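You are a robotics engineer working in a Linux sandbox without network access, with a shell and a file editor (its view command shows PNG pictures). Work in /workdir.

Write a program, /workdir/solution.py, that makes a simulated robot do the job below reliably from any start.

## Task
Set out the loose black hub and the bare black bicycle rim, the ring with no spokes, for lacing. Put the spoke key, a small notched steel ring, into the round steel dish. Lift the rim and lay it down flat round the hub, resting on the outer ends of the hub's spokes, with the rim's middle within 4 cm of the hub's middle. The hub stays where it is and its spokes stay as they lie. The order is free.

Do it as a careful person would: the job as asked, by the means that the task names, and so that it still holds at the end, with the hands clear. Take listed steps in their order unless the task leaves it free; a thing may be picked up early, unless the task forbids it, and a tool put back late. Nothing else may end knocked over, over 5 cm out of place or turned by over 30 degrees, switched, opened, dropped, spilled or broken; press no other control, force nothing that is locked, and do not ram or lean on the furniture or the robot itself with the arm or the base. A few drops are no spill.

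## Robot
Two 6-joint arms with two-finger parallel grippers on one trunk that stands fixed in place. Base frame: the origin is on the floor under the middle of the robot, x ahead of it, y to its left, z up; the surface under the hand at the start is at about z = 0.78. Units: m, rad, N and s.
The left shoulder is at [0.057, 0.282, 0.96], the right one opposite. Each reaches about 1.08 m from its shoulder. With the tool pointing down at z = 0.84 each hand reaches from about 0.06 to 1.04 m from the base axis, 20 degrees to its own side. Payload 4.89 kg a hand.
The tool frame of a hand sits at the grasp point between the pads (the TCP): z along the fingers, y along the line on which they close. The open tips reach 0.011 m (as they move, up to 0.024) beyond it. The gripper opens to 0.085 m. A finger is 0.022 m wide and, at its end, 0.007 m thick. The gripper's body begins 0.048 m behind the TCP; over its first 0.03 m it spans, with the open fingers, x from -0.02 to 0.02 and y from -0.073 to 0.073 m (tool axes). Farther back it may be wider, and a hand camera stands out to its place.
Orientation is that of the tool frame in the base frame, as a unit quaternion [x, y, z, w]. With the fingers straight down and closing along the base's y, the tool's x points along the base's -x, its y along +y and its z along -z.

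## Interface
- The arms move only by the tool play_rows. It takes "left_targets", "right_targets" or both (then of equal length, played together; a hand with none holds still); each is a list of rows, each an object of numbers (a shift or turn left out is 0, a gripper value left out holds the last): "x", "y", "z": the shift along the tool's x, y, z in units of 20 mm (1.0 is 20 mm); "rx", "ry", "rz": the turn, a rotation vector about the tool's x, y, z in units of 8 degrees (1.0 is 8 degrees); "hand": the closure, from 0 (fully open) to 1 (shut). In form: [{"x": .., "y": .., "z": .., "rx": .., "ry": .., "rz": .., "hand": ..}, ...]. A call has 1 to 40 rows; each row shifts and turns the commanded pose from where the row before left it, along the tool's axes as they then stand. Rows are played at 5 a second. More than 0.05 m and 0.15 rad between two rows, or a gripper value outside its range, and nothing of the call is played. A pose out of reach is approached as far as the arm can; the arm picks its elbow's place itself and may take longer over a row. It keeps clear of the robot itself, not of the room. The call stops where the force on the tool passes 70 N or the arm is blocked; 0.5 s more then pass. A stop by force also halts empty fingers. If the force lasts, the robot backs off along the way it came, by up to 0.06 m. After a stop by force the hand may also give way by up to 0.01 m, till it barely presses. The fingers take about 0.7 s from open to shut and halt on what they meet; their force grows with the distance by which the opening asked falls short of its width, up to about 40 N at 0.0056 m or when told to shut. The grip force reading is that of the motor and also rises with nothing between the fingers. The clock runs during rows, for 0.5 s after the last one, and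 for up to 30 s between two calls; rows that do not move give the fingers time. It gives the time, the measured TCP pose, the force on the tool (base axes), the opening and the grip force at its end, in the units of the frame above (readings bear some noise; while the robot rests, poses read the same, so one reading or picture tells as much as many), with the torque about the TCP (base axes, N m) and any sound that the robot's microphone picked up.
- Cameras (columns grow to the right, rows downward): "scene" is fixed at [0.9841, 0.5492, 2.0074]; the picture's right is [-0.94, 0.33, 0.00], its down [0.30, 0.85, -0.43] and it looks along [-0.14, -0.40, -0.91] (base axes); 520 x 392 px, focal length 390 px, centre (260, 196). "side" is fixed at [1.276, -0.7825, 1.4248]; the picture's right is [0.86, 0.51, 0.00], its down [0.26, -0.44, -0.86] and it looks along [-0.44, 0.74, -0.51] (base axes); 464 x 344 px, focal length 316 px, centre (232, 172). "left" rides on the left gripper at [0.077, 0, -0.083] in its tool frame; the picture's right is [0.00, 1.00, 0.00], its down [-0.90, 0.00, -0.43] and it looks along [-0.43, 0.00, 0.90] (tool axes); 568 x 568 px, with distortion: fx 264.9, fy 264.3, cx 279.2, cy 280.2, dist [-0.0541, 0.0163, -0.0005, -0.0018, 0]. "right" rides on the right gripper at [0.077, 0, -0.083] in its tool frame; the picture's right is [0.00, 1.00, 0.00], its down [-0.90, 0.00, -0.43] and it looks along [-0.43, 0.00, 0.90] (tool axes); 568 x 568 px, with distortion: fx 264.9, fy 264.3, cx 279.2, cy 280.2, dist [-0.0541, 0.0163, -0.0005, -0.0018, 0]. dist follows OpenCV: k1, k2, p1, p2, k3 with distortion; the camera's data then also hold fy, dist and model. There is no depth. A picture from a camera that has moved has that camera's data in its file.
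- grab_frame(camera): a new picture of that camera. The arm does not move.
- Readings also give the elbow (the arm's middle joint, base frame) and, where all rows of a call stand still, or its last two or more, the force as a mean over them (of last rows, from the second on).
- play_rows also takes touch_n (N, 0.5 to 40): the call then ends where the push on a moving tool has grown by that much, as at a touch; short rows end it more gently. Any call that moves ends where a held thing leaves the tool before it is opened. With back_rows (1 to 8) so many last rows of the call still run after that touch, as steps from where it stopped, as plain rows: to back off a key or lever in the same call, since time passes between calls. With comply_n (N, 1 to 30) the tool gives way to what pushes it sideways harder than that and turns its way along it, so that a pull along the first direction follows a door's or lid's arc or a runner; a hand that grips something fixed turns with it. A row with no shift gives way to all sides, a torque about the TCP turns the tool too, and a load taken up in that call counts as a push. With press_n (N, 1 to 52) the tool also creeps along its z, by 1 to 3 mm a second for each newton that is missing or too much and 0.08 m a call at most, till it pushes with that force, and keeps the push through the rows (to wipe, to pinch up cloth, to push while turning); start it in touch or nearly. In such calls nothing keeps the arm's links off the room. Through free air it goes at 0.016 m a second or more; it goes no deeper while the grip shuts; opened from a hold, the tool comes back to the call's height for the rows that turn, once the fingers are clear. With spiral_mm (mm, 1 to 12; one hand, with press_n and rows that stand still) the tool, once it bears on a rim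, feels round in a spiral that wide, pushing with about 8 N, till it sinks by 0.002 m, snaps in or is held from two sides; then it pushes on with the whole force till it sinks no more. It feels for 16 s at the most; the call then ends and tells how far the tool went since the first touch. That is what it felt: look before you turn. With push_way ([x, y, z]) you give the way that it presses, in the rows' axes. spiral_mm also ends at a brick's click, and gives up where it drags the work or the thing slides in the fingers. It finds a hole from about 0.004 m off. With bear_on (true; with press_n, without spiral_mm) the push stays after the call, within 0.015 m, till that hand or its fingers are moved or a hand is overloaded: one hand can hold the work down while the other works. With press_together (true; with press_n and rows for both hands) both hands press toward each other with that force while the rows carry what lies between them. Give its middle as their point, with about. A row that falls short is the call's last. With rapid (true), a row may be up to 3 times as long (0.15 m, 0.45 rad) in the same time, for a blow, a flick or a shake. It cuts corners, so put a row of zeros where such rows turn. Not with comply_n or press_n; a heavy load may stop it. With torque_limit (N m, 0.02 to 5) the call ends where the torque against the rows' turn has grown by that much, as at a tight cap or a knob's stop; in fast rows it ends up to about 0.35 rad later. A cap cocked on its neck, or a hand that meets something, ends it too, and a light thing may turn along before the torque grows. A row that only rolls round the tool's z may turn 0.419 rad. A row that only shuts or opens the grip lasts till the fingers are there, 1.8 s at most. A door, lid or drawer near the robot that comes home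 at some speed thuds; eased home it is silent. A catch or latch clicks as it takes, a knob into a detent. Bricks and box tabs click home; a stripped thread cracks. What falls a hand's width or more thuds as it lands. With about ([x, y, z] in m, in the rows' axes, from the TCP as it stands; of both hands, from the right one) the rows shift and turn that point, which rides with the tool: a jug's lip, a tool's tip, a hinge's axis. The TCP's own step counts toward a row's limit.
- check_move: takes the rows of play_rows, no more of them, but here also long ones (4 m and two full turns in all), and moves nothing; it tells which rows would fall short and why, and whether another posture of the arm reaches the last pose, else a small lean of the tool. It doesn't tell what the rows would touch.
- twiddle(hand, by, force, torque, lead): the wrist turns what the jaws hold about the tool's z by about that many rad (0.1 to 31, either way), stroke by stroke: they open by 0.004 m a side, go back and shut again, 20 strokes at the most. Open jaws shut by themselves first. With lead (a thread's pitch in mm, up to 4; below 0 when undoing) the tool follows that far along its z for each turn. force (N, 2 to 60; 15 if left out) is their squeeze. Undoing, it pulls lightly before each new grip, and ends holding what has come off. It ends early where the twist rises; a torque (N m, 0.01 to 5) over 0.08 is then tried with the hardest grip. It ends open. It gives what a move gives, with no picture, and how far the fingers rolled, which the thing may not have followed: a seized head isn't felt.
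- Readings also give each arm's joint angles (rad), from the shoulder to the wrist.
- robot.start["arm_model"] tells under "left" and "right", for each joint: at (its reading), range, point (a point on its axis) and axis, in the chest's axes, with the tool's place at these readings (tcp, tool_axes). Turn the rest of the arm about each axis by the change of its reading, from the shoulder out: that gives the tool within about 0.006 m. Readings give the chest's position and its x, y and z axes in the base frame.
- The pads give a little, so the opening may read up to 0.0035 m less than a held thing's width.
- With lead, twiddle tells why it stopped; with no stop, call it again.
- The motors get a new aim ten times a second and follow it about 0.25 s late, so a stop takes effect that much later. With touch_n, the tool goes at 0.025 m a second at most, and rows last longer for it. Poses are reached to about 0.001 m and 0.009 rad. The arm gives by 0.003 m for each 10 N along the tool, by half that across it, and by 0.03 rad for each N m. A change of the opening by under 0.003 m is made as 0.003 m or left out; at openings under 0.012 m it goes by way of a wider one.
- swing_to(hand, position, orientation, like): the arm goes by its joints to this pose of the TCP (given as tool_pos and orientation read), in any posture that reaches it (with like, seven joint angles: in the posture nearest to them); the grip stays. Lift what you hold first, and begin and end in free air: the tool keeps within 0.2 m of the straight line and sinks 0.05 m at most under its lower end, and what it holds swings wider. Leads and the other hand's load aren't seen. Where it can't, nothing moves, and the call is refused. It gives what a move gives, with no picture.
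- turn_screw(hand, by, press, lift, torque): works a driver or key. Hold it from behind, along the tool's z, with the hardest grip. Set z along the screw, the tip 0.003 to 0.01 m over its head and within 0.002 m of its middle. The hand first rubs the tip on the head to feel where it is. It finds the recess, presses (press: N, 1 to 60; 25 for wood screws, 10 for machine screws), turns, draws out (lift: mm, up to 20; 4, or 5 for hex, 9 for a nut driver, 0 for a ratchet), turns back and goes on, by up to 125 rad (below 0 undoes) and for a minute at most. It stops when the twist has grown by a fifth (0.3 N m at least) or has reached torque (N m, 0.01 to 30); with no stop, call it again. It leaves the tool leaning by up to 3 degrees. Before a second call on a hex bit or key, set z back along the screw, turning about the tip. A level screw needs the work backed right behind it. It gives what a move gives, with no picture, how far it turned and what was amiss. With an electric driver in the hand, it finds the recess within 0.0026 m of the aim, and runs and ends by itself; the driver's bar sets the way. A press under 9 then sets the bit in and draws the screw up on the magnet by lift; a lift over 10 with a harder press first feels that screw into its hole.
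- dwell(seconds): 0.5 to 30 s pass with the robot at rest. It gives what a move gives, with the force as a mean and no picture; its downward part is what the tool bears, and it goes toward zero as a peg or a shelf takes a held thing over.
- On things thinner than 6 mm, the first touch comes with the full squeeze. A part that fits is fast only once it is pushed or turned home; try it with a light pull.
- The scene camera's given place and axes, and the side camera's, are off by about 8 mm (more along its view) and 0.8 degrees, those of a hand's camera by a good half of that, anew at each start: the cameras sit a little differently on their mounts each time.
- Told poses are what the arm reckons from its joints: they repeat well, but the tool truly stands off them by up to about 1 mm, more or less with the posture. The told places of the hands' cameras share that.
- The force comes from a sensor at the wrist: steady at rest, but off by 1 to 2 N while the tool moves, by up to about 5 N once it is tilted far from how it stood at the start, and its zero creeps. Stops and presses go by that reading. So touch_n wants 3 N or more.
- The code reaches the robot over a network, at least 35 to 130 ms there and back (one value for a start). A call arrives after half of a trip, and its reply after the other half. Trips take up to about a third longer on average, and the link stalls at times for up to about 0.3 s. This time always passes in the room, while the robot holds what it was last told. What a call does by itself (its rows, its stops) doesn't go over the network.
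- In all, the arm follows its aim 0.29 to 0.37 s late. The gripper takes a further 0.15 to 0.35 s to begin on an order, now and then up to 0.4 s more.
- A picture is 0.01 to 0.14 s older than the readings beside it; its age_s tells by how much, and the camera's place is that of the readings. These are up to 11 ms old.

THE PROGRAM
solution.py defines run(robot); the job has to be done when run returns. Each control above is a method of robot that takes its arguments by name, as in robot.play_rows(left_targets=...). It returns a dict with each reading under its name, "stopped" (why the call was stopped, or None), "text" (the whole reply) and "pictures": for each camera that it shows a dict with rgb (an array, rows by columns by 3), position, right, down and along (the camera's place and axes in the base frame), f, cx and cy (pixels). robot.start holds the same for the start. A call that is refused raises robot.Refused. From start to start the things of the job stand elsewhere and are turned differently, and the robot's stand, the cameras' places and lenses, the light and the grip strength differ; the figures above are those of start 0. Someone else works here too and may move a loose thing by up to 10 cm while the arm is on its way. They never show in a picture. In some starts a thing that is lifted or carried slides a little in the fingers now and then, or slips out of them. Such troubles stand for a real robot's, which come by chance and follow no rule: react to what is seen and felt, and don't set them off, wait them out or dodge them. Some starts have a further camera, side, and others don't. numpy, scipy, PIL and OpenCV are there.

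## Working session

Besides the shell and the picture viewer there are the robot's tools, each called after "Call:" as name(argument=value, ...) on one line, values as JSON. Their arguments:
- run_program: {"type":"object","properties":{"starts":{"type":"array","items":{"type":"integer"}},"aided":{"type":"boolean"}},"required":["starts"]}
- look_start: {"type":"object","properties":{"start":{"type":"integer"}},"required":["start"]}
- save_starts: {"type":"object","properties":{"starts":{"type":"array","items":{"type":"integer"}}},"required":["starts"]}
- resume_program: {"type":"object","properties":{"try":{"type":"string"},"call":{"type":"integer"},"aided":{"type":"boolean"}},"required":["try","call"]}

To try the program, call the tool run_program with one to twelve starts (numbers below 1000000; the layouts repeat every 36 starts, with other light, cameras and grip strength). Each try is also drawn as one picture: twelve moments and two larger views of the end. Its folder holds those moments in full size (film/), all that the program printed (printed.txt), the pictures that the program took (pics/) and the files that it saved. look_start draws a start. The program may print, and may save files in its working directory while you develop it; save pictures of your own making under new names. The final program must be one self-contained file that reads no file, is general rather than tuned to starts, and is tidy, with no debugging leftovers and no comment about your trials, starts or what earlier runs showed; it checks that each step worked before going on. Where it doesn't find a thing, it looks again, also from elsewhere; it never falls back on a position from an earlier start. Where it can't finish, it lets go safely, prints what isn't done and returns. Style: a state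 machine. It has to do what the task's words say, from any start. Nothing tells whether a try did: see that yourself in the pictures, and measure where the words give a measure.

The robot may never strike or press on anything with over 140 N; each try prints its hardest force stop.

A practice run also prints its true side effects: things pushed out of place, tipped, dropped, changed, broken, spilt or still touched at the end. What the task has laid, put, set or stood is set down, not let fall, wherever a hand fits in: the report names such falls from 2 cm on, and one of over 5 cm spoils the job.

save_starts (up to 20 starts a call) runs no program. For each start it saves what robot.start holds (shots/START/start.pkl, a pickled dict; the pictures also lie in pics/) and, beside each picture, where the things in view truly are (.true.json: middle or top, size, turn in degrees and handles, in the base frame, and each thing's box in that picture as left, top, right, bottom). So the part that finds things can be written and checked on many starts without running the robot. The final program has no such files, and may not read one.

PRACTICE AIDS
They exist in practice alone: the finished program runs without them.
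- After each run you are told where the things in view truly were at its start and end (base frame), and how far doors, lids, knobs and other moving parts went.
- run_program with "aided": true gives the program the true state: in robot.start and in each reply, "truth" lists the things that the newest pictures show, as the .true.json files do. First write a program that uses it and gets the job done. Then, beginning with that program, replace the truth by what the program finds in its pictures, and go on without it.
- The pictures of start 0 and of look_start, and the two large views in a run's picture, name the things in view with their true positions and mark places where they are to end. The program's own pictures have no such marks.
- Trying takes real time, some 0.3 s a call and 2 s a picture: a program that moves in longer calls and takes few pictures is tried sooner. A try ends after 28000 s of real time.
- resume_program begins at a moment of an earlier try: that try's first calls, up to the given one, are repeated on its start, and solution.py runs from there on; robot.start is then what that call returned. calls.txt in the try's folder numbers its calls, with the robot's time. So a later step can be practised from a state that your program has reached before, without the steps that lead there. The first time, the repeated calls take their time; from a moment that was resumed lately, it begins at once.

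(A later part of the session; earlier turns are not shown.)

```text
truly, at the start (base frame, m): spoke key middle [0.381, -0.028, 0.784], turned 26.0 degrees; steel parts dish middle [0.394, -0.195, 0.801], turned 7.0 degrees; bicycle rim middle [0.996, 0.246, 0.799], turned -87.0 degrees; spoked rear hub middle [0.587, 0.29, 0.812], turned -90.0 degrees; reflector bag middle [0.582, -0.214, 0.811], turned -90.0 degrees; green parts bag middle [0.787, -0.18, 0.811], turned -90.0 degrees; bolt bag middle [0.825, -0.222, 0.835], turned -90.0 degrees; spoke middle [0.572, 0.151, 0.809], turned to -80.5 degrees (shut -132.0, open 132.0); spoke middle [0.509, 0.167, 0.808], turned to -102.4 degrees (shut -132.0, open 132.0); spoke middle [0.603, 0.155, 0.809], turned to -90.7 degrees (shut -132.0, open 132.0); spoke middle [0.519, 0.149, 0.805], turned to -60.9 degrees (shut -132.0, open 132.0); spoke middle [0.568, 0.138, 0.804], turned to -38.4 degrees (shut -132.0, open 132.0); spoke middle [0.606, 0.141, 0.806], turned to -49.1 degrees (shut -132.0, open 132.0); wrapped seat post middle [0.783, -0.261, 0.796], turned -90.0 degrees; spoke middle [0.665, 0.155, 0.808], turned to -70.7 degrees (shut -132.0, open 132.0); spoke middle [0.529, 0.137, 0.798], turned to -17.8 degrees (shut -132.0, open 132.0)
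truly, at the end (base frame, m): spoke key middle [0.397, -0.194, 0.798], turned 27.0 degrees; steel parts dish middle [0.394, -0.195, 0.801], turned 7.0 degrees; bicycle rim middle [0.588, 0.289, 0.802], turned -87.0 degrees; spoked rear hub middle [0.587, 0.29, 0.813], turned -90.0 degrees; reflector bag middle [0.582, -0.214, 0.811], turned -90.0 degrees; rear axle nut middle [0.32, -0.39, 0.784], turned -90.0 degrees; front axle nut middle [0.33, -0.425, 0.784], turned -90.0 degrees; spanner middle [0.38, -0.5, 0.784], turned -8.0 degrees; spoke middle [0.511, 0.438, 0.799], turned to 17.8 degrees (shut -132.0, open 132.0); spoke middle [0.496, 0.422, 0.805], turned to 61.4 degrees (shut -132.0, open 132.0); spoke middle [0.532, 0.441, 0.791], turned to -25.9 degrees (shut -132.0, open 132.0); spoke middle [0.569, 0.442, 0.804], turned to 38.1 degrees (shut -132.0, open 132.0); spoke middle [0.566, 0.445, 0.797], turned to -5.2 degrees (shut -132.0, open 132.0); spoke middle [0.572, 0.429, 0.809], turned to 80.2 degrees (shut -132.0, open 132.0); spoke middle [0.564, 0.438, 0.79], turned to -48.1 degrees (shut -132.0, open 132.0); spoke middle [0.551, 0.432, 0.788], turned to -68.9 degrees (shut -132.0, open 132.0)
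truly, parts that move: spoke turns from -132 (shut) to 132 (open) degrees: -80.5 at the start, -80.5 to -80.5 on the way, -80.5 at the end; spoke turns from -132 (shut) to 132 (open) degrees: -102.4 at the start, -102.4 to -102.4 on the way, -102.4 at the end; spoke turns from -132 (shut) to 132 (open) degrees: -90.7 at the start, -90.7 to -90.7 on the way, -90.7 at the end; spoke turns from -132 (shut) to 132 (open) degrees: -60.9 at the start, -60.9 to -60.9 on the way, -60.9 at the end; spoke turns from -132 (shut) to 132 (open) degrees: -38.4 at the start, -38.4 to -38.4 on the way, -38.4 at the end; spoke turns from -132 (shut) to 132 (open) degrees: -49.1 at the start, -49.1 to -49.1 on the way, -49.1 at the end; spoke turns from -132 (shut) to 132 (open) degrees: -70.7 at the start, -70.7 to -70.7 on the way, -70.7 at the end; spoke turns from -132 (shut) to 132 (open) degrees: -17.8 at the start, -17.8 to -17.8 on the way, -17.8 at the end
Done: the key is in the dish and the rim lies 3 mm off the middle of the hub.

start 413: the program ran to its end; ended at 121 s after 76 calls; force stops 0; side effects: none; picture: runs/020_start413/film.png
truly, at the start (base frame, m): spoke key middle [0.317, 0.15, 0.784], turned 85.0 degrees; steel parts dish middle [0.384, -0.197, 0.801], turned -107.0 degrees; bicycle rim middle [1.046, 0.246, 0.799], turned -87.0 degrees; spoked rear hub middle [0.637, 0.29, 0.812], turned -90.0 degrees; spoke middle [0.622, 0.429, 0.809], turned to 80.2 degrees (shut -132.0, open 132.0); spoke middle [0.546, 0.422, 0.805], turned to 61.4 degrees (shut -132.0, open 132.0); spoke middle [0.653, 0.433, 0.808], turned to 69.9 degrees (shut -132.0, open 132.0); spoke middle [0.619, 0.442, 0.804], turned to 38.1 degrees (shut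 -132.0, open 132.0); spoke middle [0.561, 0.437, 0.798], turned to 17.8 degrees (shut -132.0, open 132.0); spoke middle [0.657, 0.444, 0.802], turned to 27.3 degrees (shut -132.0, open 132.0); spoke middle [0.616, 0.445, 0.796], turned to -5.2 degrees (shut -132.0, open 132.0); spoke middle [0.611, 0.424, 0.787], turned to -89.2 degrees (shut -132.0, open 132.0); spoke middle [0.601, 0.431, 0.788], turned to -68.9 degrees (shut -132.0, open 132.0); spoke middle [0.582, 0.441, 0.791], turned to -25.9 degrees (shut -132.0, open 132.0); spoke middle [0.614, 0.438, 0.79], turned to -48.1 degrees (shut -132.0, open 132.0); spoke middle [0.731, 0.41, 0.809], turned to 91.8 degrees (shut -132.0, open 132.0)
truly, at the end (base frame, m): spoke key middle [0.386, -0.198, 0.798], turned 90.0 degrees; steel parts dish middle [0.384, -0.197, 0.801], turned -107.0 degrees; bicycle rim middle [0.637, 0.29, 0.802], turned -87.0 degrees; spoked rear hub middle [0.637, 0.29, 0.813], turned -90.0 degrees; rear axle nut middle [0.37, -0.39, 0.784], turned -90.0 degrees; front axle nut middle [0.38, -0.425, 0.784], turned -90.0 degrees; reflector bag middle [0.632, -0.214, 0.811], turned -90.0 degrees; spanner middle [0.43, -0.5, 0.784], turned -8.0 degrees; spoke middle [0.546, 0.422, 0.805], turned to 61.7 degrees (shut -132.0, open 132.0); spoke middle [0.561, 0.437, 0.799], turned to 18.1 degrees (shut -132.0, open 132.0); spoke middle [0.582, 0.441, 0.791], turned to -25.6 degrees (shut -132.0, open 132.0); spoke middle [0.619, 0.442, 0.804], turned to 38.4 degrees (shut -132.0, open 132.0); spoke middle [0.616, 0.445, 0.797], turned to -4.9 degrees (shut -132.0, open 132.0); spoke middle [0.622, 0.429, 0.809], turned to 80.5 degrees (shut -132.0, open 132.0); spoke middle [0.601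, 0.431, 0.788], turned to -68.6 degrees (shut -132.0, open 132.0); spoke middle [0.614, 0.438, 0.79], turned to -47.8 degrees (shut -132.0, open 132.0)
truly, parts that move: spoke turns from -132 (shut) to 132 (open) degrees: 80.2 at the start, 80.2 to 80.2 on the way, 80.2 at the end; spoke turns from -132 (shut) to 132 (open) degrees: 61.4 at the start, 61.4 to 61.4 on the way, 61.4 at the end; spoke turns from -132 (shut) to 132 (open) degrees: 69.9 at the start, 69.9 to 69.9 on the way, 69.9 at the end; spoke turns from -132 (shut) to 132 (open) degrees: 38.1 at the start, 38.1 to 38.1 on the way, 38.1 at the end; spoke turns from -132 (shut) to 132 (open) degrees: 17.8 at the start, 17.8 to 18.1 on the way, 18.1 at the end; spoke turns from -132 (shut) to 132 (open) degrees: 27.3 at the start, 27.3 to 27.3 on the way, 27.3 at the end; spoke turns from -132 (shut) to 132 (open) degrees: -5.2 at the start, -5.2 to -5.2 on the way, -5.2 at the end; spoke turns from -132 (shut) to 132 (open) degrees: -89.2 at the start, -89.2 to -89.2 on the way, -89.2 at the end
Done: the key is in the dish and the rim lies 2 mm off the middle of the hub.

start 486: the program ran to its end; ended at 139 s after 85 calls; force stops 0; side effects: none; picture: runs/020_start486/film.png
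truly, at the start (base frame, m): spoke key middle [0.422, -0.168, 0.784], turned -88.0 degrees; steel parts dish middle [0.479, -0.325, 0.801], turned -88.0 degrees; bicycle rim middle [1.046, 0.196, 0.799], turned -87.0 degrees; spoked rear hub middle [0.637, 0.24, 0.812], turned -90.0 degrees; spoke middle [0.653, 0.105, 0.809], turned to -90.7 degrees (shut -132.0, open 132.0); spoke middle [0.622, 0.101, 0.809], turned to -80.5 degrees (shut -132.0, open 132.0); spoke middle [0.731, 0.36, 0.809], turned to 91.8 degrees (shut -132.0, open 132.0); spoke middle [0.622, 0.379, 0.809], turned to 80.2 degrees (shut -132.0, open 132.0); spoke middle [0.653, 0.383, 0.808], turned to 69.9 degrees (shut -132.0, open 132.0); spoke middle [0.715, 0.105, 0.808], turned to -70.7 degrees (shut -132.0, open 132.0); spoke middle [0.656, 0.091, 0.806], turned to -49.1 degrees (shut -132.0, open 132.0); spoke middle [0.559, 0.117, 0.808], turned to -102.4 degrees (shut -132.0, open 132.0); spoke middle [0.714, 0.382, 0.806], turned to 49.3 degrees (shut -132.0, open 132.0); spoke middle [0.618, 0.088, 0.804], turned to -38.4 degrees (shut -132.0, open 132.0); spoke middle [0.701, 0.09, 0.802], turned to -27.8 degrees (shut -132.0, open 132.0); spoke middle [0.657, 0.394, 0.802], turned to 27.3 degrees (shut -132.0, open 132.0)
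truly, at the end (base frame, m): spoke key middle [0.476, -0.324, 0.798], turned -91.0 degrees; steel parts dish middle [0.479, -0.325, 0.801], turned -88.0 degrees; bicycle rim middle [0.635, 0.238, 0.802], turned -87.0 degrees; spoked rear hub middle [0.637, 0.24, 0.813], turned -90.0 degrees; rear axle nut middle [0.37, -0.44, 0.784], turned -90.0 degrees; reflector bag middle [0.632, -0.264, 0.811], turned -90.0 degrees; front axle nut middle [0.38, -0.475, 0.784], turned -90.0 degrees; spanner middle [0.43, -0.55, 0.784], turned -8.0 degrees; spoke middle [0.561, 0.388, 0.799], turned to 17.8 degrees (shut -132.0, open 132.0); spoke middle [0.546, 0.372, 0.805], turned to 61.5 degrees (shut -132.0, open 132.0); spoke middle [0.582, 0.391, 0.791], turned to -25.8 degrees (shut -132.0, open 132.0); spoke middle [0.619, 0.392, 0.804], turned to 38.2 degrees (shut -132.0, open 132.0); spoke middle [0.616, 0.395, 0.797], turned to -5.1 degrees (shut -132.0, open 132.0); spoke middle [0.622, 0.379, 0.809], turned to 80.3 degrees (shut -132.0, open 132.0); spoke middle [0.601, 0.381, 0.788], turned to -68.9 degrees (shut -132.0, open 132.0); spoke middle [0.614, 0.388, 0.79], turned to -48.0 degrees (shut -132.0, open 132.0)
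truly, parts that move: spoke turns from -132 (shut) to 132 (open) degrees: -90.7 at the start, -90.7 to -90.7 on the way, -90.7 at the end; spoke turns from -132 (shut) to 132 (open) degrees: -80.5 at the start, -80.5 to -80.5 on the way, -80.5 at the end; spoke turns from -132 (shut) to 132 (open) degrees: 91.8 at the start, 91.8 to 91.8 on the way, 91.8 at the end; spoke turns from -132 (shut) to 132 (open) degrees: 80.2 at the start, 80.2 to 80.2 on the way, 80.2 at the end; spoke turns from -132 (shut) to 132 (open) degrees: 69.9 at the start, 69.9 to 69.9 on the way, 69.9 at the end; spoke turns from -132 (shut) to 132 (open) degrees: -70.7 at the start, -70.7 to -70.7 on the way, -70.7 at the end; spoke turns from -132 (shut) to 132 (open) degrees: -49.1 at the start, -49.1 to -49.1 on the way, -49.1 at the end; spoke turns from -132 (shut) to 132 (open) degrees: -102.4 at the start, -102.4 to -102.4 on the way, -102.4 at the end
Done: the key is in the dish and the rim lies 2 mm off the middle of the hub.

start 562: the program ran to its end; ended at 108 s after 65 calls; force stops 0; side effects: none; picture: runs/020_start562/film.png
truly, at the start (base frame, m): spoke key middle [0.36, 0.082, 0.784], turned -11.0 degrees; steel parts dish middle [0.421, -0.219, 0.801], turned 69.0 degrees; bicycle rim middle [1.046, 0.246, 0.799], turned -87.0 degrees; spoked rear hub middle [0.637, 0.29, 0.812], turned -90.0 degrees; spoke middle [0.546, 0.422, 0.805], turned to 61.4 degrees (shut -132.0, open 132.0); spoke middle [0.622, 0.429, 0.809], turned to 80.2 degrees (shut -132.0, open 132.0); spoke middle [0.561, 0.437, 0.798], turned to 17.8 degrees (shut -132.0, open 132.0); spoke middle [0.619, 0.442, 0.804], turned to 38.1 degrees (shut -132.0, open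 132.0); spoke middle [0.653, 0.433, 0.808], turned to 69.9 degrees (shut -132.0, open 132.0); reflector bag middle [0.632, -0.214, 0.811], turned -90.0 degrees; spoke middle [0.616, 0.445, 0.796], turned to -5.2 degrees (shut -132.0, open 132.0); spoke middle [0.582, 0.441, 0.791], turned to -25.9 degrees (shut -132.0, open 132.0); spoke middle [0.601, 0.431, 0.788], turned to -68.9 degrees (shut -132.0, open 132.0); spoke middle [0.614, 0.438, 0.79], turned to -48.1 degrees (shut -132.0, open 132.0); spoke middle [0.657, 0.444, 0.802], turned to 27.3 degrees (shut -132.0, open 132.0); spoke middle [0.611, 0.424, 0.787], turned to -89.2 degrees (shut -132.0, open 132.0)
truly, at the end (base frame, m): spoke key middle [0.422, -0.218, 0.798], turned -11.0 degrees; steel parts dish middle [0.421, -0.219, 0.801], turned 69.0 degrees; bicycle rim middle [0.637, 0.29, 0.802], turned -87.0 degrees; spoked rear hub middle [0.637, 0.29, 0.813], turned -90.0 degrees; rear axle nut middle [0.37, -0.39, 0.784], turned -90.0 degrees; front axle nut middle [0.38, -0.425, 0.784], turned -90.0 degrees; reflector bag middle [0.632, -0.214, 0.811], turned -90.0 degrees; spanner middle [0.43, -0.5, 0.784], turned -8.0 degrees; spoke middle [0.546, 0.422, 0.805], turned to 61.5 degrees (shut -132.0, open 132.0); spoke middle [0.561, 0.438, 0.799], turned to 17.8 degrees (shut -132.0, open 132.0); spoke middle [0.582, 0.441, 0.791], turned to -25.8 degrees (shut -132.0, open 132.0); spoke middle [0.619, 0.442, 0.804], turned to 38.1 degrees (shut -132.0, open 132.0); spoke middle [0.616, 0.445, 0.797], turned to -5.2 degrees (shut -132.0, open 132.0); spoke middle [0.622, 0.429, 0.809], turned to 80.3 degrees (shut -132.0, open 132.0); spoke middle [0.601, 0.431, 0.788], turned to -68.9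 degrees (shut -132.0, open 132.0); spoke middle [0.614, 0.438, 0.79], turned to -48.1 degrees (shut -132.0, open 132.0)
truly, parts that move: spoke turns from -132 (shut) to 132 (open) degrees: 61.4 at the start, 61.4 to 61.4 on the way, 61.4 at the end; spoke turns from -132 (shut) to 132 (open) degrees: 80.2 at the start, 80.2 to 80.2 on the way, 80.2 at the end; spoke turns from -132 (shut) to 132 (open) degrees: 17.8 at the start, 17.8 to 17.8 on the way, 17.8 at the end; spoke turns from -132 (shut) to 132 (open) degrees: 38.1 at the start, 38.1 to 38.1 on the way, 38.1 at the end; spoke turns from -132 (shut) to 132 (open) degrees: 69.9 at the start, 69.9 to 69.9 on the way, 69.9 at the end; spoke turns from -132 (shut) to 132 (open) degrees: -5.2 at the start, -5.2 to -5.2 on the way, -5.2 at the end; spoke turns from -132 (shut) to 132 (open) degrees: -25.9 at the start, -25.9 to -25.8 on the way, -25.8 at the end; spoke turns from -132 (shut) to 132 (open) degrees: -68.9 at the start, -68.9 to -68.9 on the way, -68.9 at the end
Done: the key is in the dish and the rim lies 1 mm off the middle of the hub.

start 635: the program ran to its end; ended at 105 s after 65 calls; force stops 0; side effects: none; picture: runs/020_start635/film.png
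truly, at the start (base frame, m): spoke key middle [0.359, -0.014, 0.784], turned 110.0 degrees; steel parts dish middle [0.43, -0.214, 0.801], turned -161.0 degrees; bicycle rim middle [1.046, 0.246, 0.799], turned -87.0 degrees; spoked rear hub middle [0.637, 0.29, 0.812], turned -90.0 degrees; reflector bag middle [0.632, -0.214, 0.811], turned -90.0 degrees; spoke middle [0.559, 0.167, 0.808], turned to -102.4 degrees (shut -132.0, open 132.0); spoke middle [0.569, 0.149, 0.805], turned to -60.9 degrees (shut -132.0, open 132.0); spoke middle [0.622, 0.151, 0.809], turned to -80.5 degrees (shut -132.0, open 132.0); spoke middle [0.579, 0.137, 0.798], turned to -17.8 degrees (shut -132.0, open 132.0); green parts bag middle [0.837, -0.18, 0.811], turned -90.0 degrees; bolt bag middle [0.875, -0.222, 0.835], turned -90.0 degrees; spoke middle [0.618, 0.138, 0.804], turned to -38.4 degrees (shut -132.0, open 132.0); wrapped seat post middle [0.833, -0.261, 0.796], turned -90.0 degrees; spoke middle [0.653, 0.155, 0.809], turned to -90.7 degrees (shut -132.0, open 132.0); spoke middle [0.59, 0.138, 0.791], turned to 25.7 degrees (shut -132.0, open 132.0); spoke middle [0.614, 0.134, 0.796], turned to 4.9 degrees (shut -132.0, open 132.0)
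truly, at the end (base frame, m): spoke key middle [0.431, -0.214, 0.798], turned 110.0 degrees; steel parts dish middle [0.43, -0.214, 0.801], turned -161.0 degrees; bicycle rim middle [0.638, 0.289, 0.802], turned -87.0 degrees; spoked rear hub middle [0.637, 0.29, 0.813], turned -90.0 degrees; rear axle nut middle [0.37, -0.39, 0.784], turned -90.0 degrees; front axle nut middle [0.38, -0.425, 0.784], turned -90.0 degrees; reflector bag middle [0.632, -0.214, 0.811], turned -90.0 degrees; spanner middle [0.43, -0.5, 0.784], turned -8.0 degrees; spoke middle [0.546, 0.422, 0.805], turned to 61.5 degrees (shut -132.0, open 132.0); spoke middle [0.561, 0.438, 0.799], turned to 17.8 degrees (shut -132.0, open 132.0); spoke middle [0.582, 0.441, 0.791], turned to -25.9 degrees (shut -132.0, open 132.0); spoke middle [0.619, 0.442, 0.804], turned to 38.1 degrees (shut -132.0, open 132.0); spoke middle [0.616, 0.445, 0.797], turned to -5.2 degrees (shut -132.0, open 132.0); spoke middle [0.622, 0.429, 0.809], turned to 80.3 degrees (shut -132.0, open 132.0); spoke middle [0.601, 0.431, 0.788], turned to -68.9 degrees (shut -132.0, open 132.0); spoke middle [0.614, 0.438, 0.79], turned to -48.1 degrees (shut -132.0, open 132.0)
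truly, parts that move: spoke turns from -132 (shut) to 132 (open) degrees: -102.4 at the start, -102.4 to -102.4 on the way, -102.4 at the end; spoke turns from -132 (shut) to 132 (open) degrees: -60.9 at the start, -60.9 to -60.9 on the way, -60.9 at the end; spoke turns from -132 (shut) to 132 (open) degrees: -80.5 at the start, -80.5 to -80.5 on the way, -80.5 at the end; spoke turns from -132 (shut) to 132 (open) degrees: -17.8 at the start, -17.8 to -17.8 on the way, -17.8 at the end; spoke turns from -132 (shut) to 132 (open) degrees: -38.4 at the start, -38.4 to -38.4 on the way, -38.4 at the end; spoke turns from -132 (shut) to 132 (open) degrees: -90.7 at the start, -90.7 to -90.7 on the way, -90.7 at the end; spoke turns from -132 (shut) to 132 (open) degrees: 25.7 at the start, 25.3 to 25.7 on the way, 25.3 at the end; spoke turns from -132 (shut) to 132 (open) degrees: 4.9 at the start, 4.9 to 4.9 on the way, 4.9 at the end
Done: the key is in the dish and the rim lies 2 mm off the middle of the hub.

start 708: the program ran to its end; ended at 109 s after 67 calls; force stops 0; side effects: none; picture: runs/020_start708/film.png
truly, at the start (base frame, m): spoke key middle [0.464, -0.022, 0.784], turned 58.0 degrees; steel parts dish middle [0.46, -0.222, 0.801], turned 172.0 degrees; bicycle rim middle [1.096, 0.246, 0.799], turned -87.0 degrees; spoked rear hub middle [0.687, 0.29, 0.812], turned -90.0 degrees; spoke middle [0.596, 0.422, 0.805], turned to 61.4 degrees (shut -132.0, open 132.0); spoke middle [0.672, 0.429, 0.809], turned to 80.2 degrees (shut -132.0, open 132.0); spoke middle [0.611, 0.438, 0.798], turned to 17.8 degrees (shut -132.0, open 132.0); spoke middle [0.669, 0.442, 0.804], turned to 38.1 degrees (shut -132.0,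 open 132.0); spoke middle [0.631, 0.441, 0.791], turned to -25.9 degrees (shut -132.0, open 132.0); spoke middle [0.703, 0.433, 0.808], turned to 69.9 degrees (shut -132.0, open 132.0); spoke middle [0.666, 0.446, 0.796], turned to -5.2 degrees (shut -132.0, open 132.0); spoke middle [0.651, 0.432, 0.788], turned to -68.9 degrees (shut -132.0, open 132.0); spoke middle [0.664, 0.438, 0.79], turned to -48.1 degrees (shut -132.0, open 132.0); spoke middle [0.661, 0.424, 0.787], turned to -89.2 degrees (shut -132.0, open 132.0); spoke middle [0.707, 0.444, 0.802], turned to 27.3 degrees (shut -132.0, open 132.0); spoke middle [0.71, 0.445, 0.794], turned to -16.0 degrees (shut -132.0, open 132.0)
truly, at the end (base frame, m): spoke key middle [0.459, -0.221, 0.798], turned 57.0 degrees; steel parts dish middle [0.46, -0.222, 0.801], turned 172.0 degrees; bicycle rim middle [0.688, 0.289, 0.802], turned -87.0 degrees; spoked rear hub middle [0.687, 0.29, 0.813], turned -90.0 degrees; rear axle nut middle [0.42, -0.39, 0.784], turned -90.0 degrees; front axle nut middle [0.43, -0.425, 0.784], turned -90.0 degrees; spanner middle [0.48, -0.5, 0.784], turned -8.0 degrees; reflector bag middle [0.683, -0.214, 0.811], turned -90.0 degrees; spoke middle [0.596, 0.422, 0.805], turned to 61.5 degrees (shut -132.0, open 132.0); spoke middle [0.611, 0.438, 0.799], turned to 17.8 degrees (shut -132.0, open 132.0); spoke middle [0.631, 0.441, 0.791], turned to -25.9 degrees (shut -132.0, open 132.0); spoke middle [0.669, 0.442, 0.804], turned to 38.1 degrees (shut -132.0, open 132.0); sponge middle [0.42, -0.62, 0.796]; spoke middle [0.666, 0.446, 0.797], turned to -5.2 degrees (shut -132.0, open 132.0); spoke middle [0.672, 0.429, 0.809], turned to 80.3 degrees (shut -132.0, open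 132.0); spoke middle [0.651, 0.432, 0.788], turned to -68.9 degrees (shut -132.0, open 132.0)
truly, parts that move: spoke turns from -132 (shut) to 132 (open) degrees: 61.4 at the start, 61.4 to 61.4 on the way, 61.4 at the end; spoke turns from -132 (shut) to 132 (open) degrees: 80.2 at the start, 80.2 to 80.2 on the way, 80.2 at the end; spoke turns from -132 (shut) to 132 (open) degrees: 17.8 at the start, 17.8 to 17.8 on the way, 17.8 at the end; spoke turns from -132 (shut) to 132 (open) degrees: 38.1 at the start, 38.1 to 38.1 on the way, 38.1 at the end; spoke turns from -132 (shut) to 132 (open) degrees: -25.9 at the start, -25.9 to -25.9 on the way, -25.9 at the end; spoke turns from -132 (shut) to 132 (open) degrees: 69.9 at the start, 69.9 to 69.9 on the way, 69.9 at the end; spoke turns from -132 (shut) to 132 (open) degrees: -5.2 at the start, -5.2 to -5.2 on the way, -5.2 at the end; spoke turns from -132 (shut) to 132 (open) degrees: -68.9 at the start, -68.9 to -68.9 on the way, -68.9 at the end
Done: the key is in the dish and the rim lies 2 mm off the middle of the hub.

start 783: the program ran to its end; ended at 146 s after 83 calls; force stops 0; side effects: none; picture: runs/020_start783/film.png
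truly, at the start (base frame, m): spoke key middle [0.425, 0.106, 0.784], turned 175.0 degrees; steel parts dish middle [0.342, -0.14, 0.801], turned -176.0 degrees; bicycle rim middle [0.996, 0.246, 0.799], turned -87.0 degrees; spoked rear hub middle [0.587, 0.29, 0.812], turned -90.0 degrees; spoke middle [0.572, 0.429, 0.809], turned to 80.2 degrees (shut -132.0, open 132.0); spoke middle [0.496, 0.422, 0.805], turned to 61.4 degrees (shut -132.0, open 132.0); spoke middle [0.569, 0.442, 0.804], turned to 38.1 degrees (shut -132.0, open 132.0); spoke middle [0.603, 0.433, 0.808], turned to 69.9 degrees (shut -132.0, open 132.0); spoke middle [0.511, 0.438, 0.798], turned to 17.8 degrees (shut -132.0, open 132.0); spoke middle [0.566, 0.446, 0.796], turned to -5.2 degrees (shut -132.0, open 132.0); spoke middle [0.607, 0.444, 0.802], turned to 27.3 degrees (shut -132.0, open 132.0); spoke middle [0.531, 0.441, 0.791], turned to -25.9 degrees (shut -132.0, open 132.0); spoke middle [0.564, 0.438, 0.79], turned to -48.1 degrees (shut -132.0, open 132.0); spoke middle [0.551, 0.432, 0.788], turned to -68.9 degrees (shut -132.0, open 132.0); spoke middle [0.561, 0.424, 0.787], turned to -89.2 degrees (shut -132.0, open 132.0); spoke middle [0.61, 0.445, 0.794], turned to -16.0 degrees (shut -132.0, open 132.0)
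truly, at the end (base frame, m): spoke key middle [0.342, -0.141, 0.798], turned -179.0 degrees; steel parts dish middle [0.342, -0.14, 0.801], turned -176.0 degrees; bicycle rim middle [0.587, 0.29, 0.802], turned -87.0 degrees; spoked rear hub middle [0.587, 0.29, 0.813], turned -90.0 degrees; reflector bag middle [0.583, -0.214, 0.811], turned -90.0 degrees; rear axle nut middle [0.32, -0.39, 0.784], turned -90.0 degrees; front axle nut middle [0.33, -0.425, 0.784], turned -90.0 degrees; spanner middle [0.38, -0.5, 0.784], turned -8.0 degrees; spoke middle [0.511, 0.437, 0.799], turned to 18.1 degrees (shut -132.0, open 132.0); spoke middle [0.496, 0.422, 0.805], turned to 61.8 degrees (shut -132.0, open 132.0); spoke middle [0.531, 0.441, 0.791], turned to -25.5 degrees (shut -132.0, open 132.0); spoke middle [0.569, 0.442, 0.804], turned to 38.5 degrees (shut -132.0, open 132.0); spoke middle [0.566, 0.445, 0.797], turned to -4.8 degrees (shut -132.0, open 132.0); spoke middle [0.572, 0.429, 0.809], turned to 80.6 degrees (shut -132.0, open 132.0); spoke middle [0.564, 0.438, 0.79], turned to -47.7 degrees (shut -132.0, open 132.0); spoke middle [0.551, 0.432, 0.788], turned to -68.6 degrees (shut -132.0, open 132.0)
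truly, parts that move: spoke turns from -132 (shut) to 132 (open) degrees: 80.2 at the start, 80.2 to 80.2 on the way, 80.2 at the end; spoke turns from -132 (shut) to 132 (open) degrees: 61.4 at the start, 61.4 to 61.4 on the way, 61.4 at the end; spoke turns from -132 (shut) to 132 (open) degrees: 38.1 at the start, 38.1 to 38.1 on the way, 38.1 at the end; spoke turns from -132 (shut) to 132 (open) degrees: 69.9 at the start, 69.9 to 69.9 on the way, 69.9 at the end; spoke turns from -132 (shut) to 132 (open) degrees: 17.8 at the start, 17.8 to 18.1 on the way, 18.1 at the end; spoke turns from -132 (shut) to 132 (open) degrees: -5.2 at the start, -5.2 to -5.2 on the way, -5.2 at the end; spoke turns from -132 (shut) to 132 (open) degrees: 27.3 at the start, 27.3 to 27.3 on the way, 27.3 at the end; spoke turns from -132 (shut) to 132 (open) degrees: -25.9 at the start, -25.9 to -25.9 on the way, -25.9 at the end
Done: the key is in the dish and the rim lies 2 mm off the middle of the hub.

start 856: the program ran to its end; ended at 151 s after 85 calls; force stops 0; side effects: none; picture: runs/020_start856/film.png
truly, at the start (base frame, m): spoke key middle [0.474, 0.194, 0.784], turned -17.0 degrees; steel parts dish middle [0.406, -0.083, 0.801], turned 59.0 degrees; bicycle rim middle [1.046, 0.296, 0.799], turned -87.0 degrees; spoked rear hub middle [0.637, 0.34, 0.812], turned -90.0 degrees; reflector bag middle [0.632, -0.164, 0.811], turned -90.0 degrees; spoke middle [0.546, 0.472, 0.805], turned to 61.4 degrees (shut -132.0, open 132.0); spoke middle [0.622, 0.479, 0.809], turned to 80.2 degrees (shut -132.0, open 132.0); spoke middle [0.561, 0.487, 0.798], turned to 17.8 degrees (shut -132.0, open 132.0); spoke middle [0.619, 0.492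, 0.804], turned to 38.1 degrees (shut -132.0, open 132.0); spoke middle [0.653, 0.483, 0.808], turned to 69.9 degrees (shut -132.0, open 132.0); spoke middle [0.616, 0.495, 0.796], turned to -5.2 degrees (shut -132.0, open 132.0); spoke middle [0.582, 0.491, 0.791], turned to -25.9 degrees (shut -132.0, open 132.0); spoke middle [0.657, 0.494, 0.802], turned to 27.3 degrees (shut -132.0, open 132.0); spoke middle [0.614, 0.488, 0.79], turned to -48.1 degrees (shut -132.0, open 132.0); spoke middle [0.601, 0.481, 0.788], turned to -68.9 degrees (shut -132.0, open 132.0); spoke middle [0.611, 0.474, 0.787], turned to -89.2 degrees (shut -132.0, open 132.0)
truly, at the end (base frame, m): spoke key middle [0.407, -0.083, 0.798], turned -17.0 degrees; steel parts dish middle [0.406, -0.083, 0.801], turned 59.0 degrees; bicycle rim middle [0.637, 0.339, 0.802], turned -87.0 degrees; spoked rear hub middle [0.637, 0.34, 0.813], turned -90.0 degrees; rear axle nut middle [0.37, -0.34, 0.784], turned -90.0 degrees; front axle nut middle [0.38, -0.375, 0.784], turned -90.0 degrees; spanner middle [0.43, -0.45, 0.784], turned -8.0 degrees; spoke middle [0.546, 0.472, 0.805], turned to 61.6 degrees (shut -132.0, open 132.0); spoke middle [0.561, 0.487, 0.799], turned to 17.9 degrees (shut -132.0, open 132.0); reflector bag middle [0.632, -0.164, 0.811], turned -90.0 degrees; spoke middle [0.582, 0.491, 0.791], turned to -25.7 degrees (shut -132.0, open 132.0); spoke middle [0.619, 0.492, 0.804], turned to 38.2 degrees (shut -132.0, open 132.0); spoke middle [0.616, 0.495, 0.797], turned to -5.1 degrees (shut -132.0, open 132.0); spoke middle [0.622, 0.479, 0.809], turned to 80.4 degrees (shut -132.0, open 132.0); spoke middle [0.601, 0.481, 0.788], turned to -68.8 degrees (shut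 -132.0, open 132.0); spoke middle [0.614, 0.488, 0.79], turned to -48.0 degrees (shut -132.0, open 132.0)
truly, parts that move: spoke turns from -132 (shut) to 132 (open) degrees: 61.4 at the start, 61.4 to 61.4 on the way, 61.4 at the end; spoke turns from -132 (shut) to 132 (open) degrees: 80.2 at the start, 80.2 to 80.2 on the way, 80.2 at the end; spoke turns from -132 (shut) to 132 (open) degrees: 17.8 at the start, 17.8 to 17.9 on the way, 17.9 at the end; spoke turns from -132 (shut) to 132 (open) degrees: 38.1 at the start, 38.1 to 38.1 on the way, 38.1 at the end; spoke turns from -132 (shut) to 132 (open) degrees: 69.9 at the start, 69.9 to 69.9 on the way, 69.9 at the end; spoke turns from -132 (shut) to 132 (open) degrees: -5.2 at the start, -5.2 to -5.2 on the way, -5.2 at the end; spoke turns from -132 (shut) to 132 (open) degrees: -25.9 at the start, -25.9 to -25.7 on the way, -25.7 at the end; spoke turns from -132 (shut) to 132 (open) degrees: 27.3 at the start, 27.3 to 27.3 on the way, 27.3 at the end
Done: the key is in the dish and the rim lies 2 mm off the middle of the hub.

start 929: the program ran to its end; ended at 236 s after 131 calls; force stops 0; side effects: none; picture: runs/020_start929/film.png
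truly, at the start (base frame, m): spoke key middle [0.351, 0.017, 0.784], turned -87.0 degrees; steel parts dish middle [0.375, -0.265, 0.801], turned -147.0 degrees; bicycle rim middle [0.996, 0.246, 0.799], turned -87.0 degrees; spoked rear hub middle [0.587, 0.29, 0.812], turned -90.0 degrees; reflector bag middle [0.582, -0.214, 0.811], turned -90.0 degrees; spoke middle [0.681, 0.41, 0.809], turned to 91.8 degrees (shut -132.0, open 132.0); spoke middle [0.572, 0.429, 0.809], turned to 80.2 degrees (shut -132.0, open 132.0); spoke middle [0.603, 0.433, 0.808], turned to 69.9 degrees (shut -132.0, open 132.0); spoke middle [0.603, 0.155, 0.809], turned to -90.7 degrees (shut -132.0, open 132.0); spoke middle [0.572, 0.151, 0.809], turned to -80.5 degrees (shut -132.0, open 132.0); spoke middle [0.665, 0.155, 0.808], turned to -70.7 degrees (shut -132.0, open 132.0); spoke middle [0.664, 0.432, 0.806], turned to 49.3 degrees (shut -132.0, open 132.0); spoke middle [0.607, 0.444, 0.802], turned to 27.3 degrees (shut -132.0, open 132.0); spoke middle [0.569, 0.442, 0.804], turned to 38.1 degrees (shut -132.0, open 132.0); spoke middle [0.606, 0.141, 0.806], turned to -49.1 degrees (shut -132.0, open 132.0); spoke middle [0.509, 0.167, 0.808], turned to -102.4 degrees (shut -132.0, open 132.0)
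truly, at the end (base frame, m): spoke key middle [0.375, -0.264, 0.798], turned -90.0 degrees; steel parts dish middle [0.375, -0.265, 0.801], turned -147.0 degrees; bicycle rim middle [0.587, 0.288, 0.802], turned -88.0 degrees; spoked rear hub middle [0.587, 0.29, 0.813], turned -90.0 degrees; reflector bag middle [0.582, -0.214, 0.811], turned -90.0 degrees; rear axle nut middle [0.32, -0.39, 0.784], turned -90.0 degrees; front axle nut middle [0.33, -0.425, 0.784], turned -90.0 degrees; spanner middle [0.38, -0.5, 0.784], turned -8.0 degrees; spoke middle [0.511, 0.437, 0.799], turned to 17.9 degrees (shut -132.0, open 132.0); spoke middle [0.496, 0.422, 0.805], turned to 61.5 degrees (shut -132.0, open 132.0); spoke middle [0.532, 0.441, 0.791], turned to -25.8 degrees (shut -132.0, open 132.0); spoke middle [0.569, 0.442, 0.804], turned to 38.2 degrees (shut -132.0, open 132.0); spoke middle [0.566, 0.445, 0.797], turned to -5.1 degrees (shut -132.0, open 132.0); spoke middle [0.572, 0.429, 0.809], turned to 80.3 degrees (shut -132.0, open 132.0); spoke middle [0.564, 0.438, 0.79], turned to -48.0 degrees (shut -132.0, open 132.0); spoke middle [0.551, 0.432, 0.788], turned to -68.8 degrees (shut -132.0, open 132.0)
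truly, parts that move: spoke turns from -132 (shut) to 132 (open) degrees: 91.8 at the start, 91.8 to 91.8 on the way, 91.8 at the end; spoke turns from -132 (shut) to 132 (open) degrees: 80.2 at the start, 80.2 to 80.2 on the way, 80.2 at the end; spoke turns from -132 (shut) to 132 (open) degrees: 69.9 at the start, 69.9 to 69.9 on the way, 69.9 at the end; spoke turns from -132 (shut) to 132 (open) degrees: -90.7 at the start, -90.7 to -90.7 on the way, -90.7 at the end; spoke turns from -132 (shut) to 132 (open) degrees: -80.5 at the start, -80.5 to -80.5 on the way, -80.5 at the end; spoke turns from -132 (shut) to 132 (open) degrees: -70.7 at the start, -70.7 to -70.7 on the way, -70.7 at the end; spoke turns from -132 (shut) to 132 (open) degrees: 49.3 at the start, 49.3 to 49.3 on the way, 49.3 at the end; spoke turns from -132 (shut) to 132 (open) degrees: 27.3 at the start, 27.3 to 27.3 on the way, 27.3 at the end
Done: the key is in the dish and the rim lies 3 mm off the middle of the hub.
```

View /workdir/runs/020_start929/film.png

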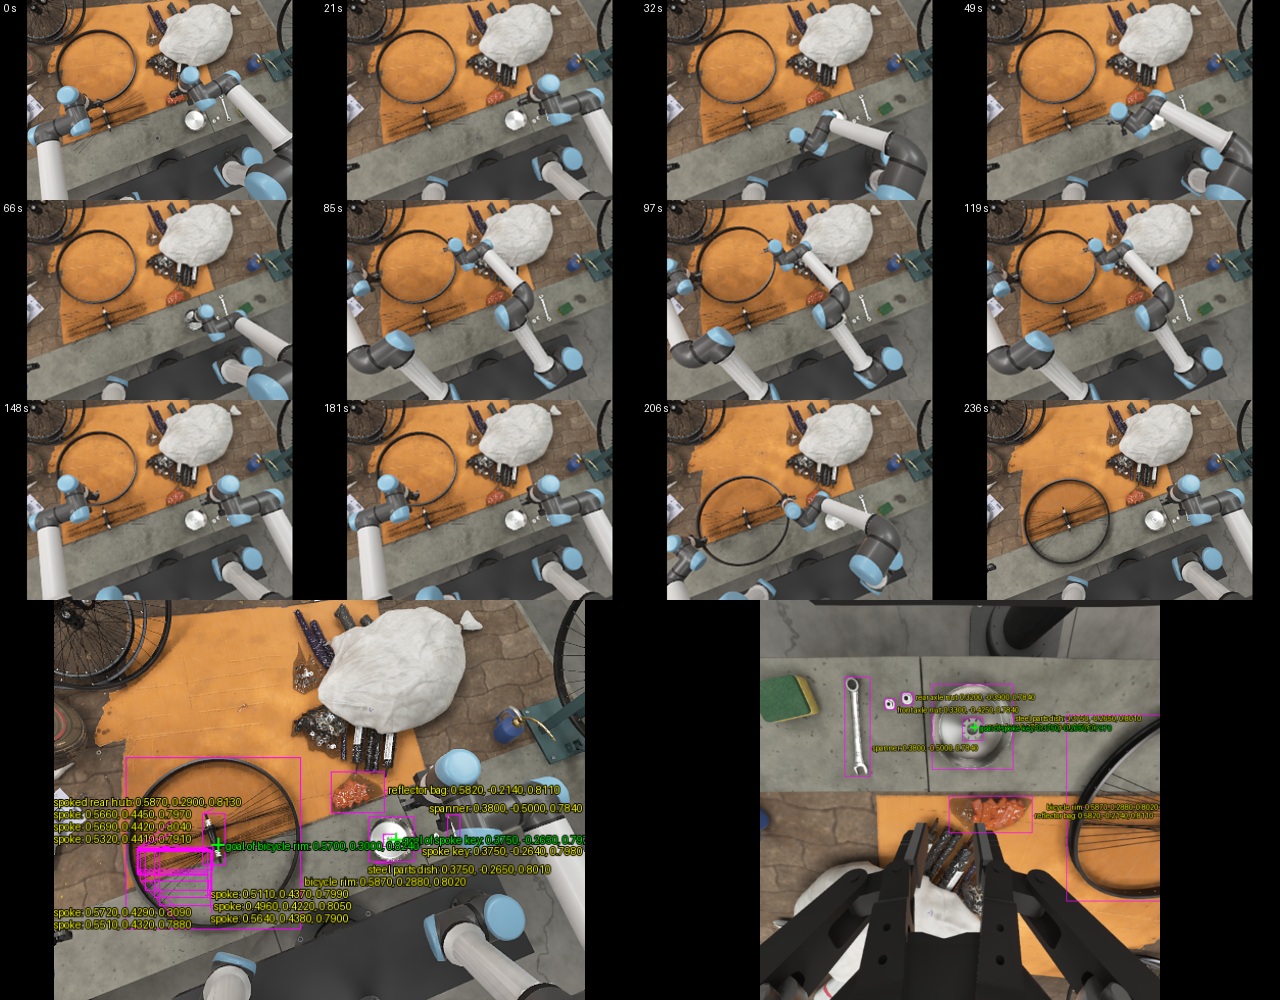

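```bash
cd /workdir; ls runs/020_start929 runs/020_start929/pics | head -30; cat runs/020_start929/calls.txt | awk '{printf "%s:%s:%s ", $1,$2,substr($4,1,1)} NF>4 {print}'; echo; cat runs/020_start929/pics/$(ls runs/020_start929/pics | grep json | tail -1) | head -c 600
```

```text
runs/020_start929:
calls.txt
film
film.png
pics
printed.txt
solution.py

runs/020_start929/pics:
000_left.json
000_left.png
000_right.json
000_right.png
000_scene.json
000_scene.png
000_side.json
000_side.png
002_left.json
002_left.png
003_right.json
003_right.png
005_left.json
005_left.png
006_right.json
006_right.png
009_left.json
009_left.png
010_right.json
010_right.png
012_left.json
1:1.5:p 2:1.6:g 3:1.6:g 4:4.1:p 5:4.2:g 6:4.2:g 7:6.7:p 8:7.0:g 9:7.1:g 10:10.1:p 11:10.2:g 12:10.2:g 13:14.7:p 14:17.4:p 15:17.5:g 16:21.2:p 17:22.9:p 18:23.0:g 19:24.6:p 20:24.6:g 21:26.3:p 22:26.3:g 23:28.6:p 24:28.7:g 25:30.1:p 26:30.2:g 27:31.8:p 28:34.5:p 29:34.5:g 30:37.4:p 31:38.3:p 32:40.5:p 33:42.6:p 34:44.3:p 35:45.4:p 36:47.1:p 37:47.1:g 38:48.8:p 39:48.9:g 40:50.4:p 41:50.5:g 42:52.1:p 43:54.8:p 44:54.9:g 45:57.6:p 46:58.5:p 47:60.7:p 48:64.4:p 49:64.4:g 50:66.0:p 51:67.7:p 52:69.2:p 53:70.3:p 54:72.0:p 55:72.1:g 56:73.6:p 57:77.2:p 58:77.2:g 59:79.8:p 60:79.9:g 61:84.6:p 62:84.6:g 63:84.7:g 64:91.2:p 65:92.9:p 66:95.1:p 67:96.8:p 68:102.0:p 69:103.7:p 70:105.6:p 71:109.4:p 72:111.8:p 73:111.9:g 74:114.6:p 75:114.6:g 76:119.5:p 77:119.5:g 78:119.5:g 79:125.2:p 80:126.9:p 81:130.2:p 82:132.0:p 83:138.4:p 84:140.1:p 85:142.0:p 86:145.5:p 87:147.8:p 88:147.8:g 89:150.5:p 90:150.5:g 91:155.2:p 92:155.2:g 93:155.3:g 94:160.9:p 95:162.6:p 96:164.5:p 97:166.2:p 98:171.2:p 99:172.9:p 100:174.8:p 101:178.6:p 102:180.9:p 103:180.9:g 104:183.7:p 105:183.8:g 106:188.4:p 107:188.4:g 108:188.5:g 109:193.9:p 110:195.6:p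 111:198.3:p 112:206.0:p 113:208.1:p 114:209.9:p 115:211.3:p 116:212.5:p 117:214.0:p 118:215.2:p 119:216.3:p 120:217.5:p 121:219.2:p 122:221.1:p 123:223.6:p 124:226.9:p 125:226.9:g 126:230.4:p 127:230.4:g 128:233.3:p 129:234.4:p 130:234.5:g 131:236.0:p 
{"position": [0.3765, -0.2631, 1.1597], "right": [-0.0062, 1.0, -0.003], "down": [0.9039, 0.0069, 0.4276], "along": [0.4276, -0.0001, -0.9039], "f": 264.9, "cx": 279.2, "cy": 280.2, "fy": 264.3, "dist": [-0.0541, 0.0163, -0.0005, -0.0018, 0], "model": "radial", "age_s": 0.071}
```

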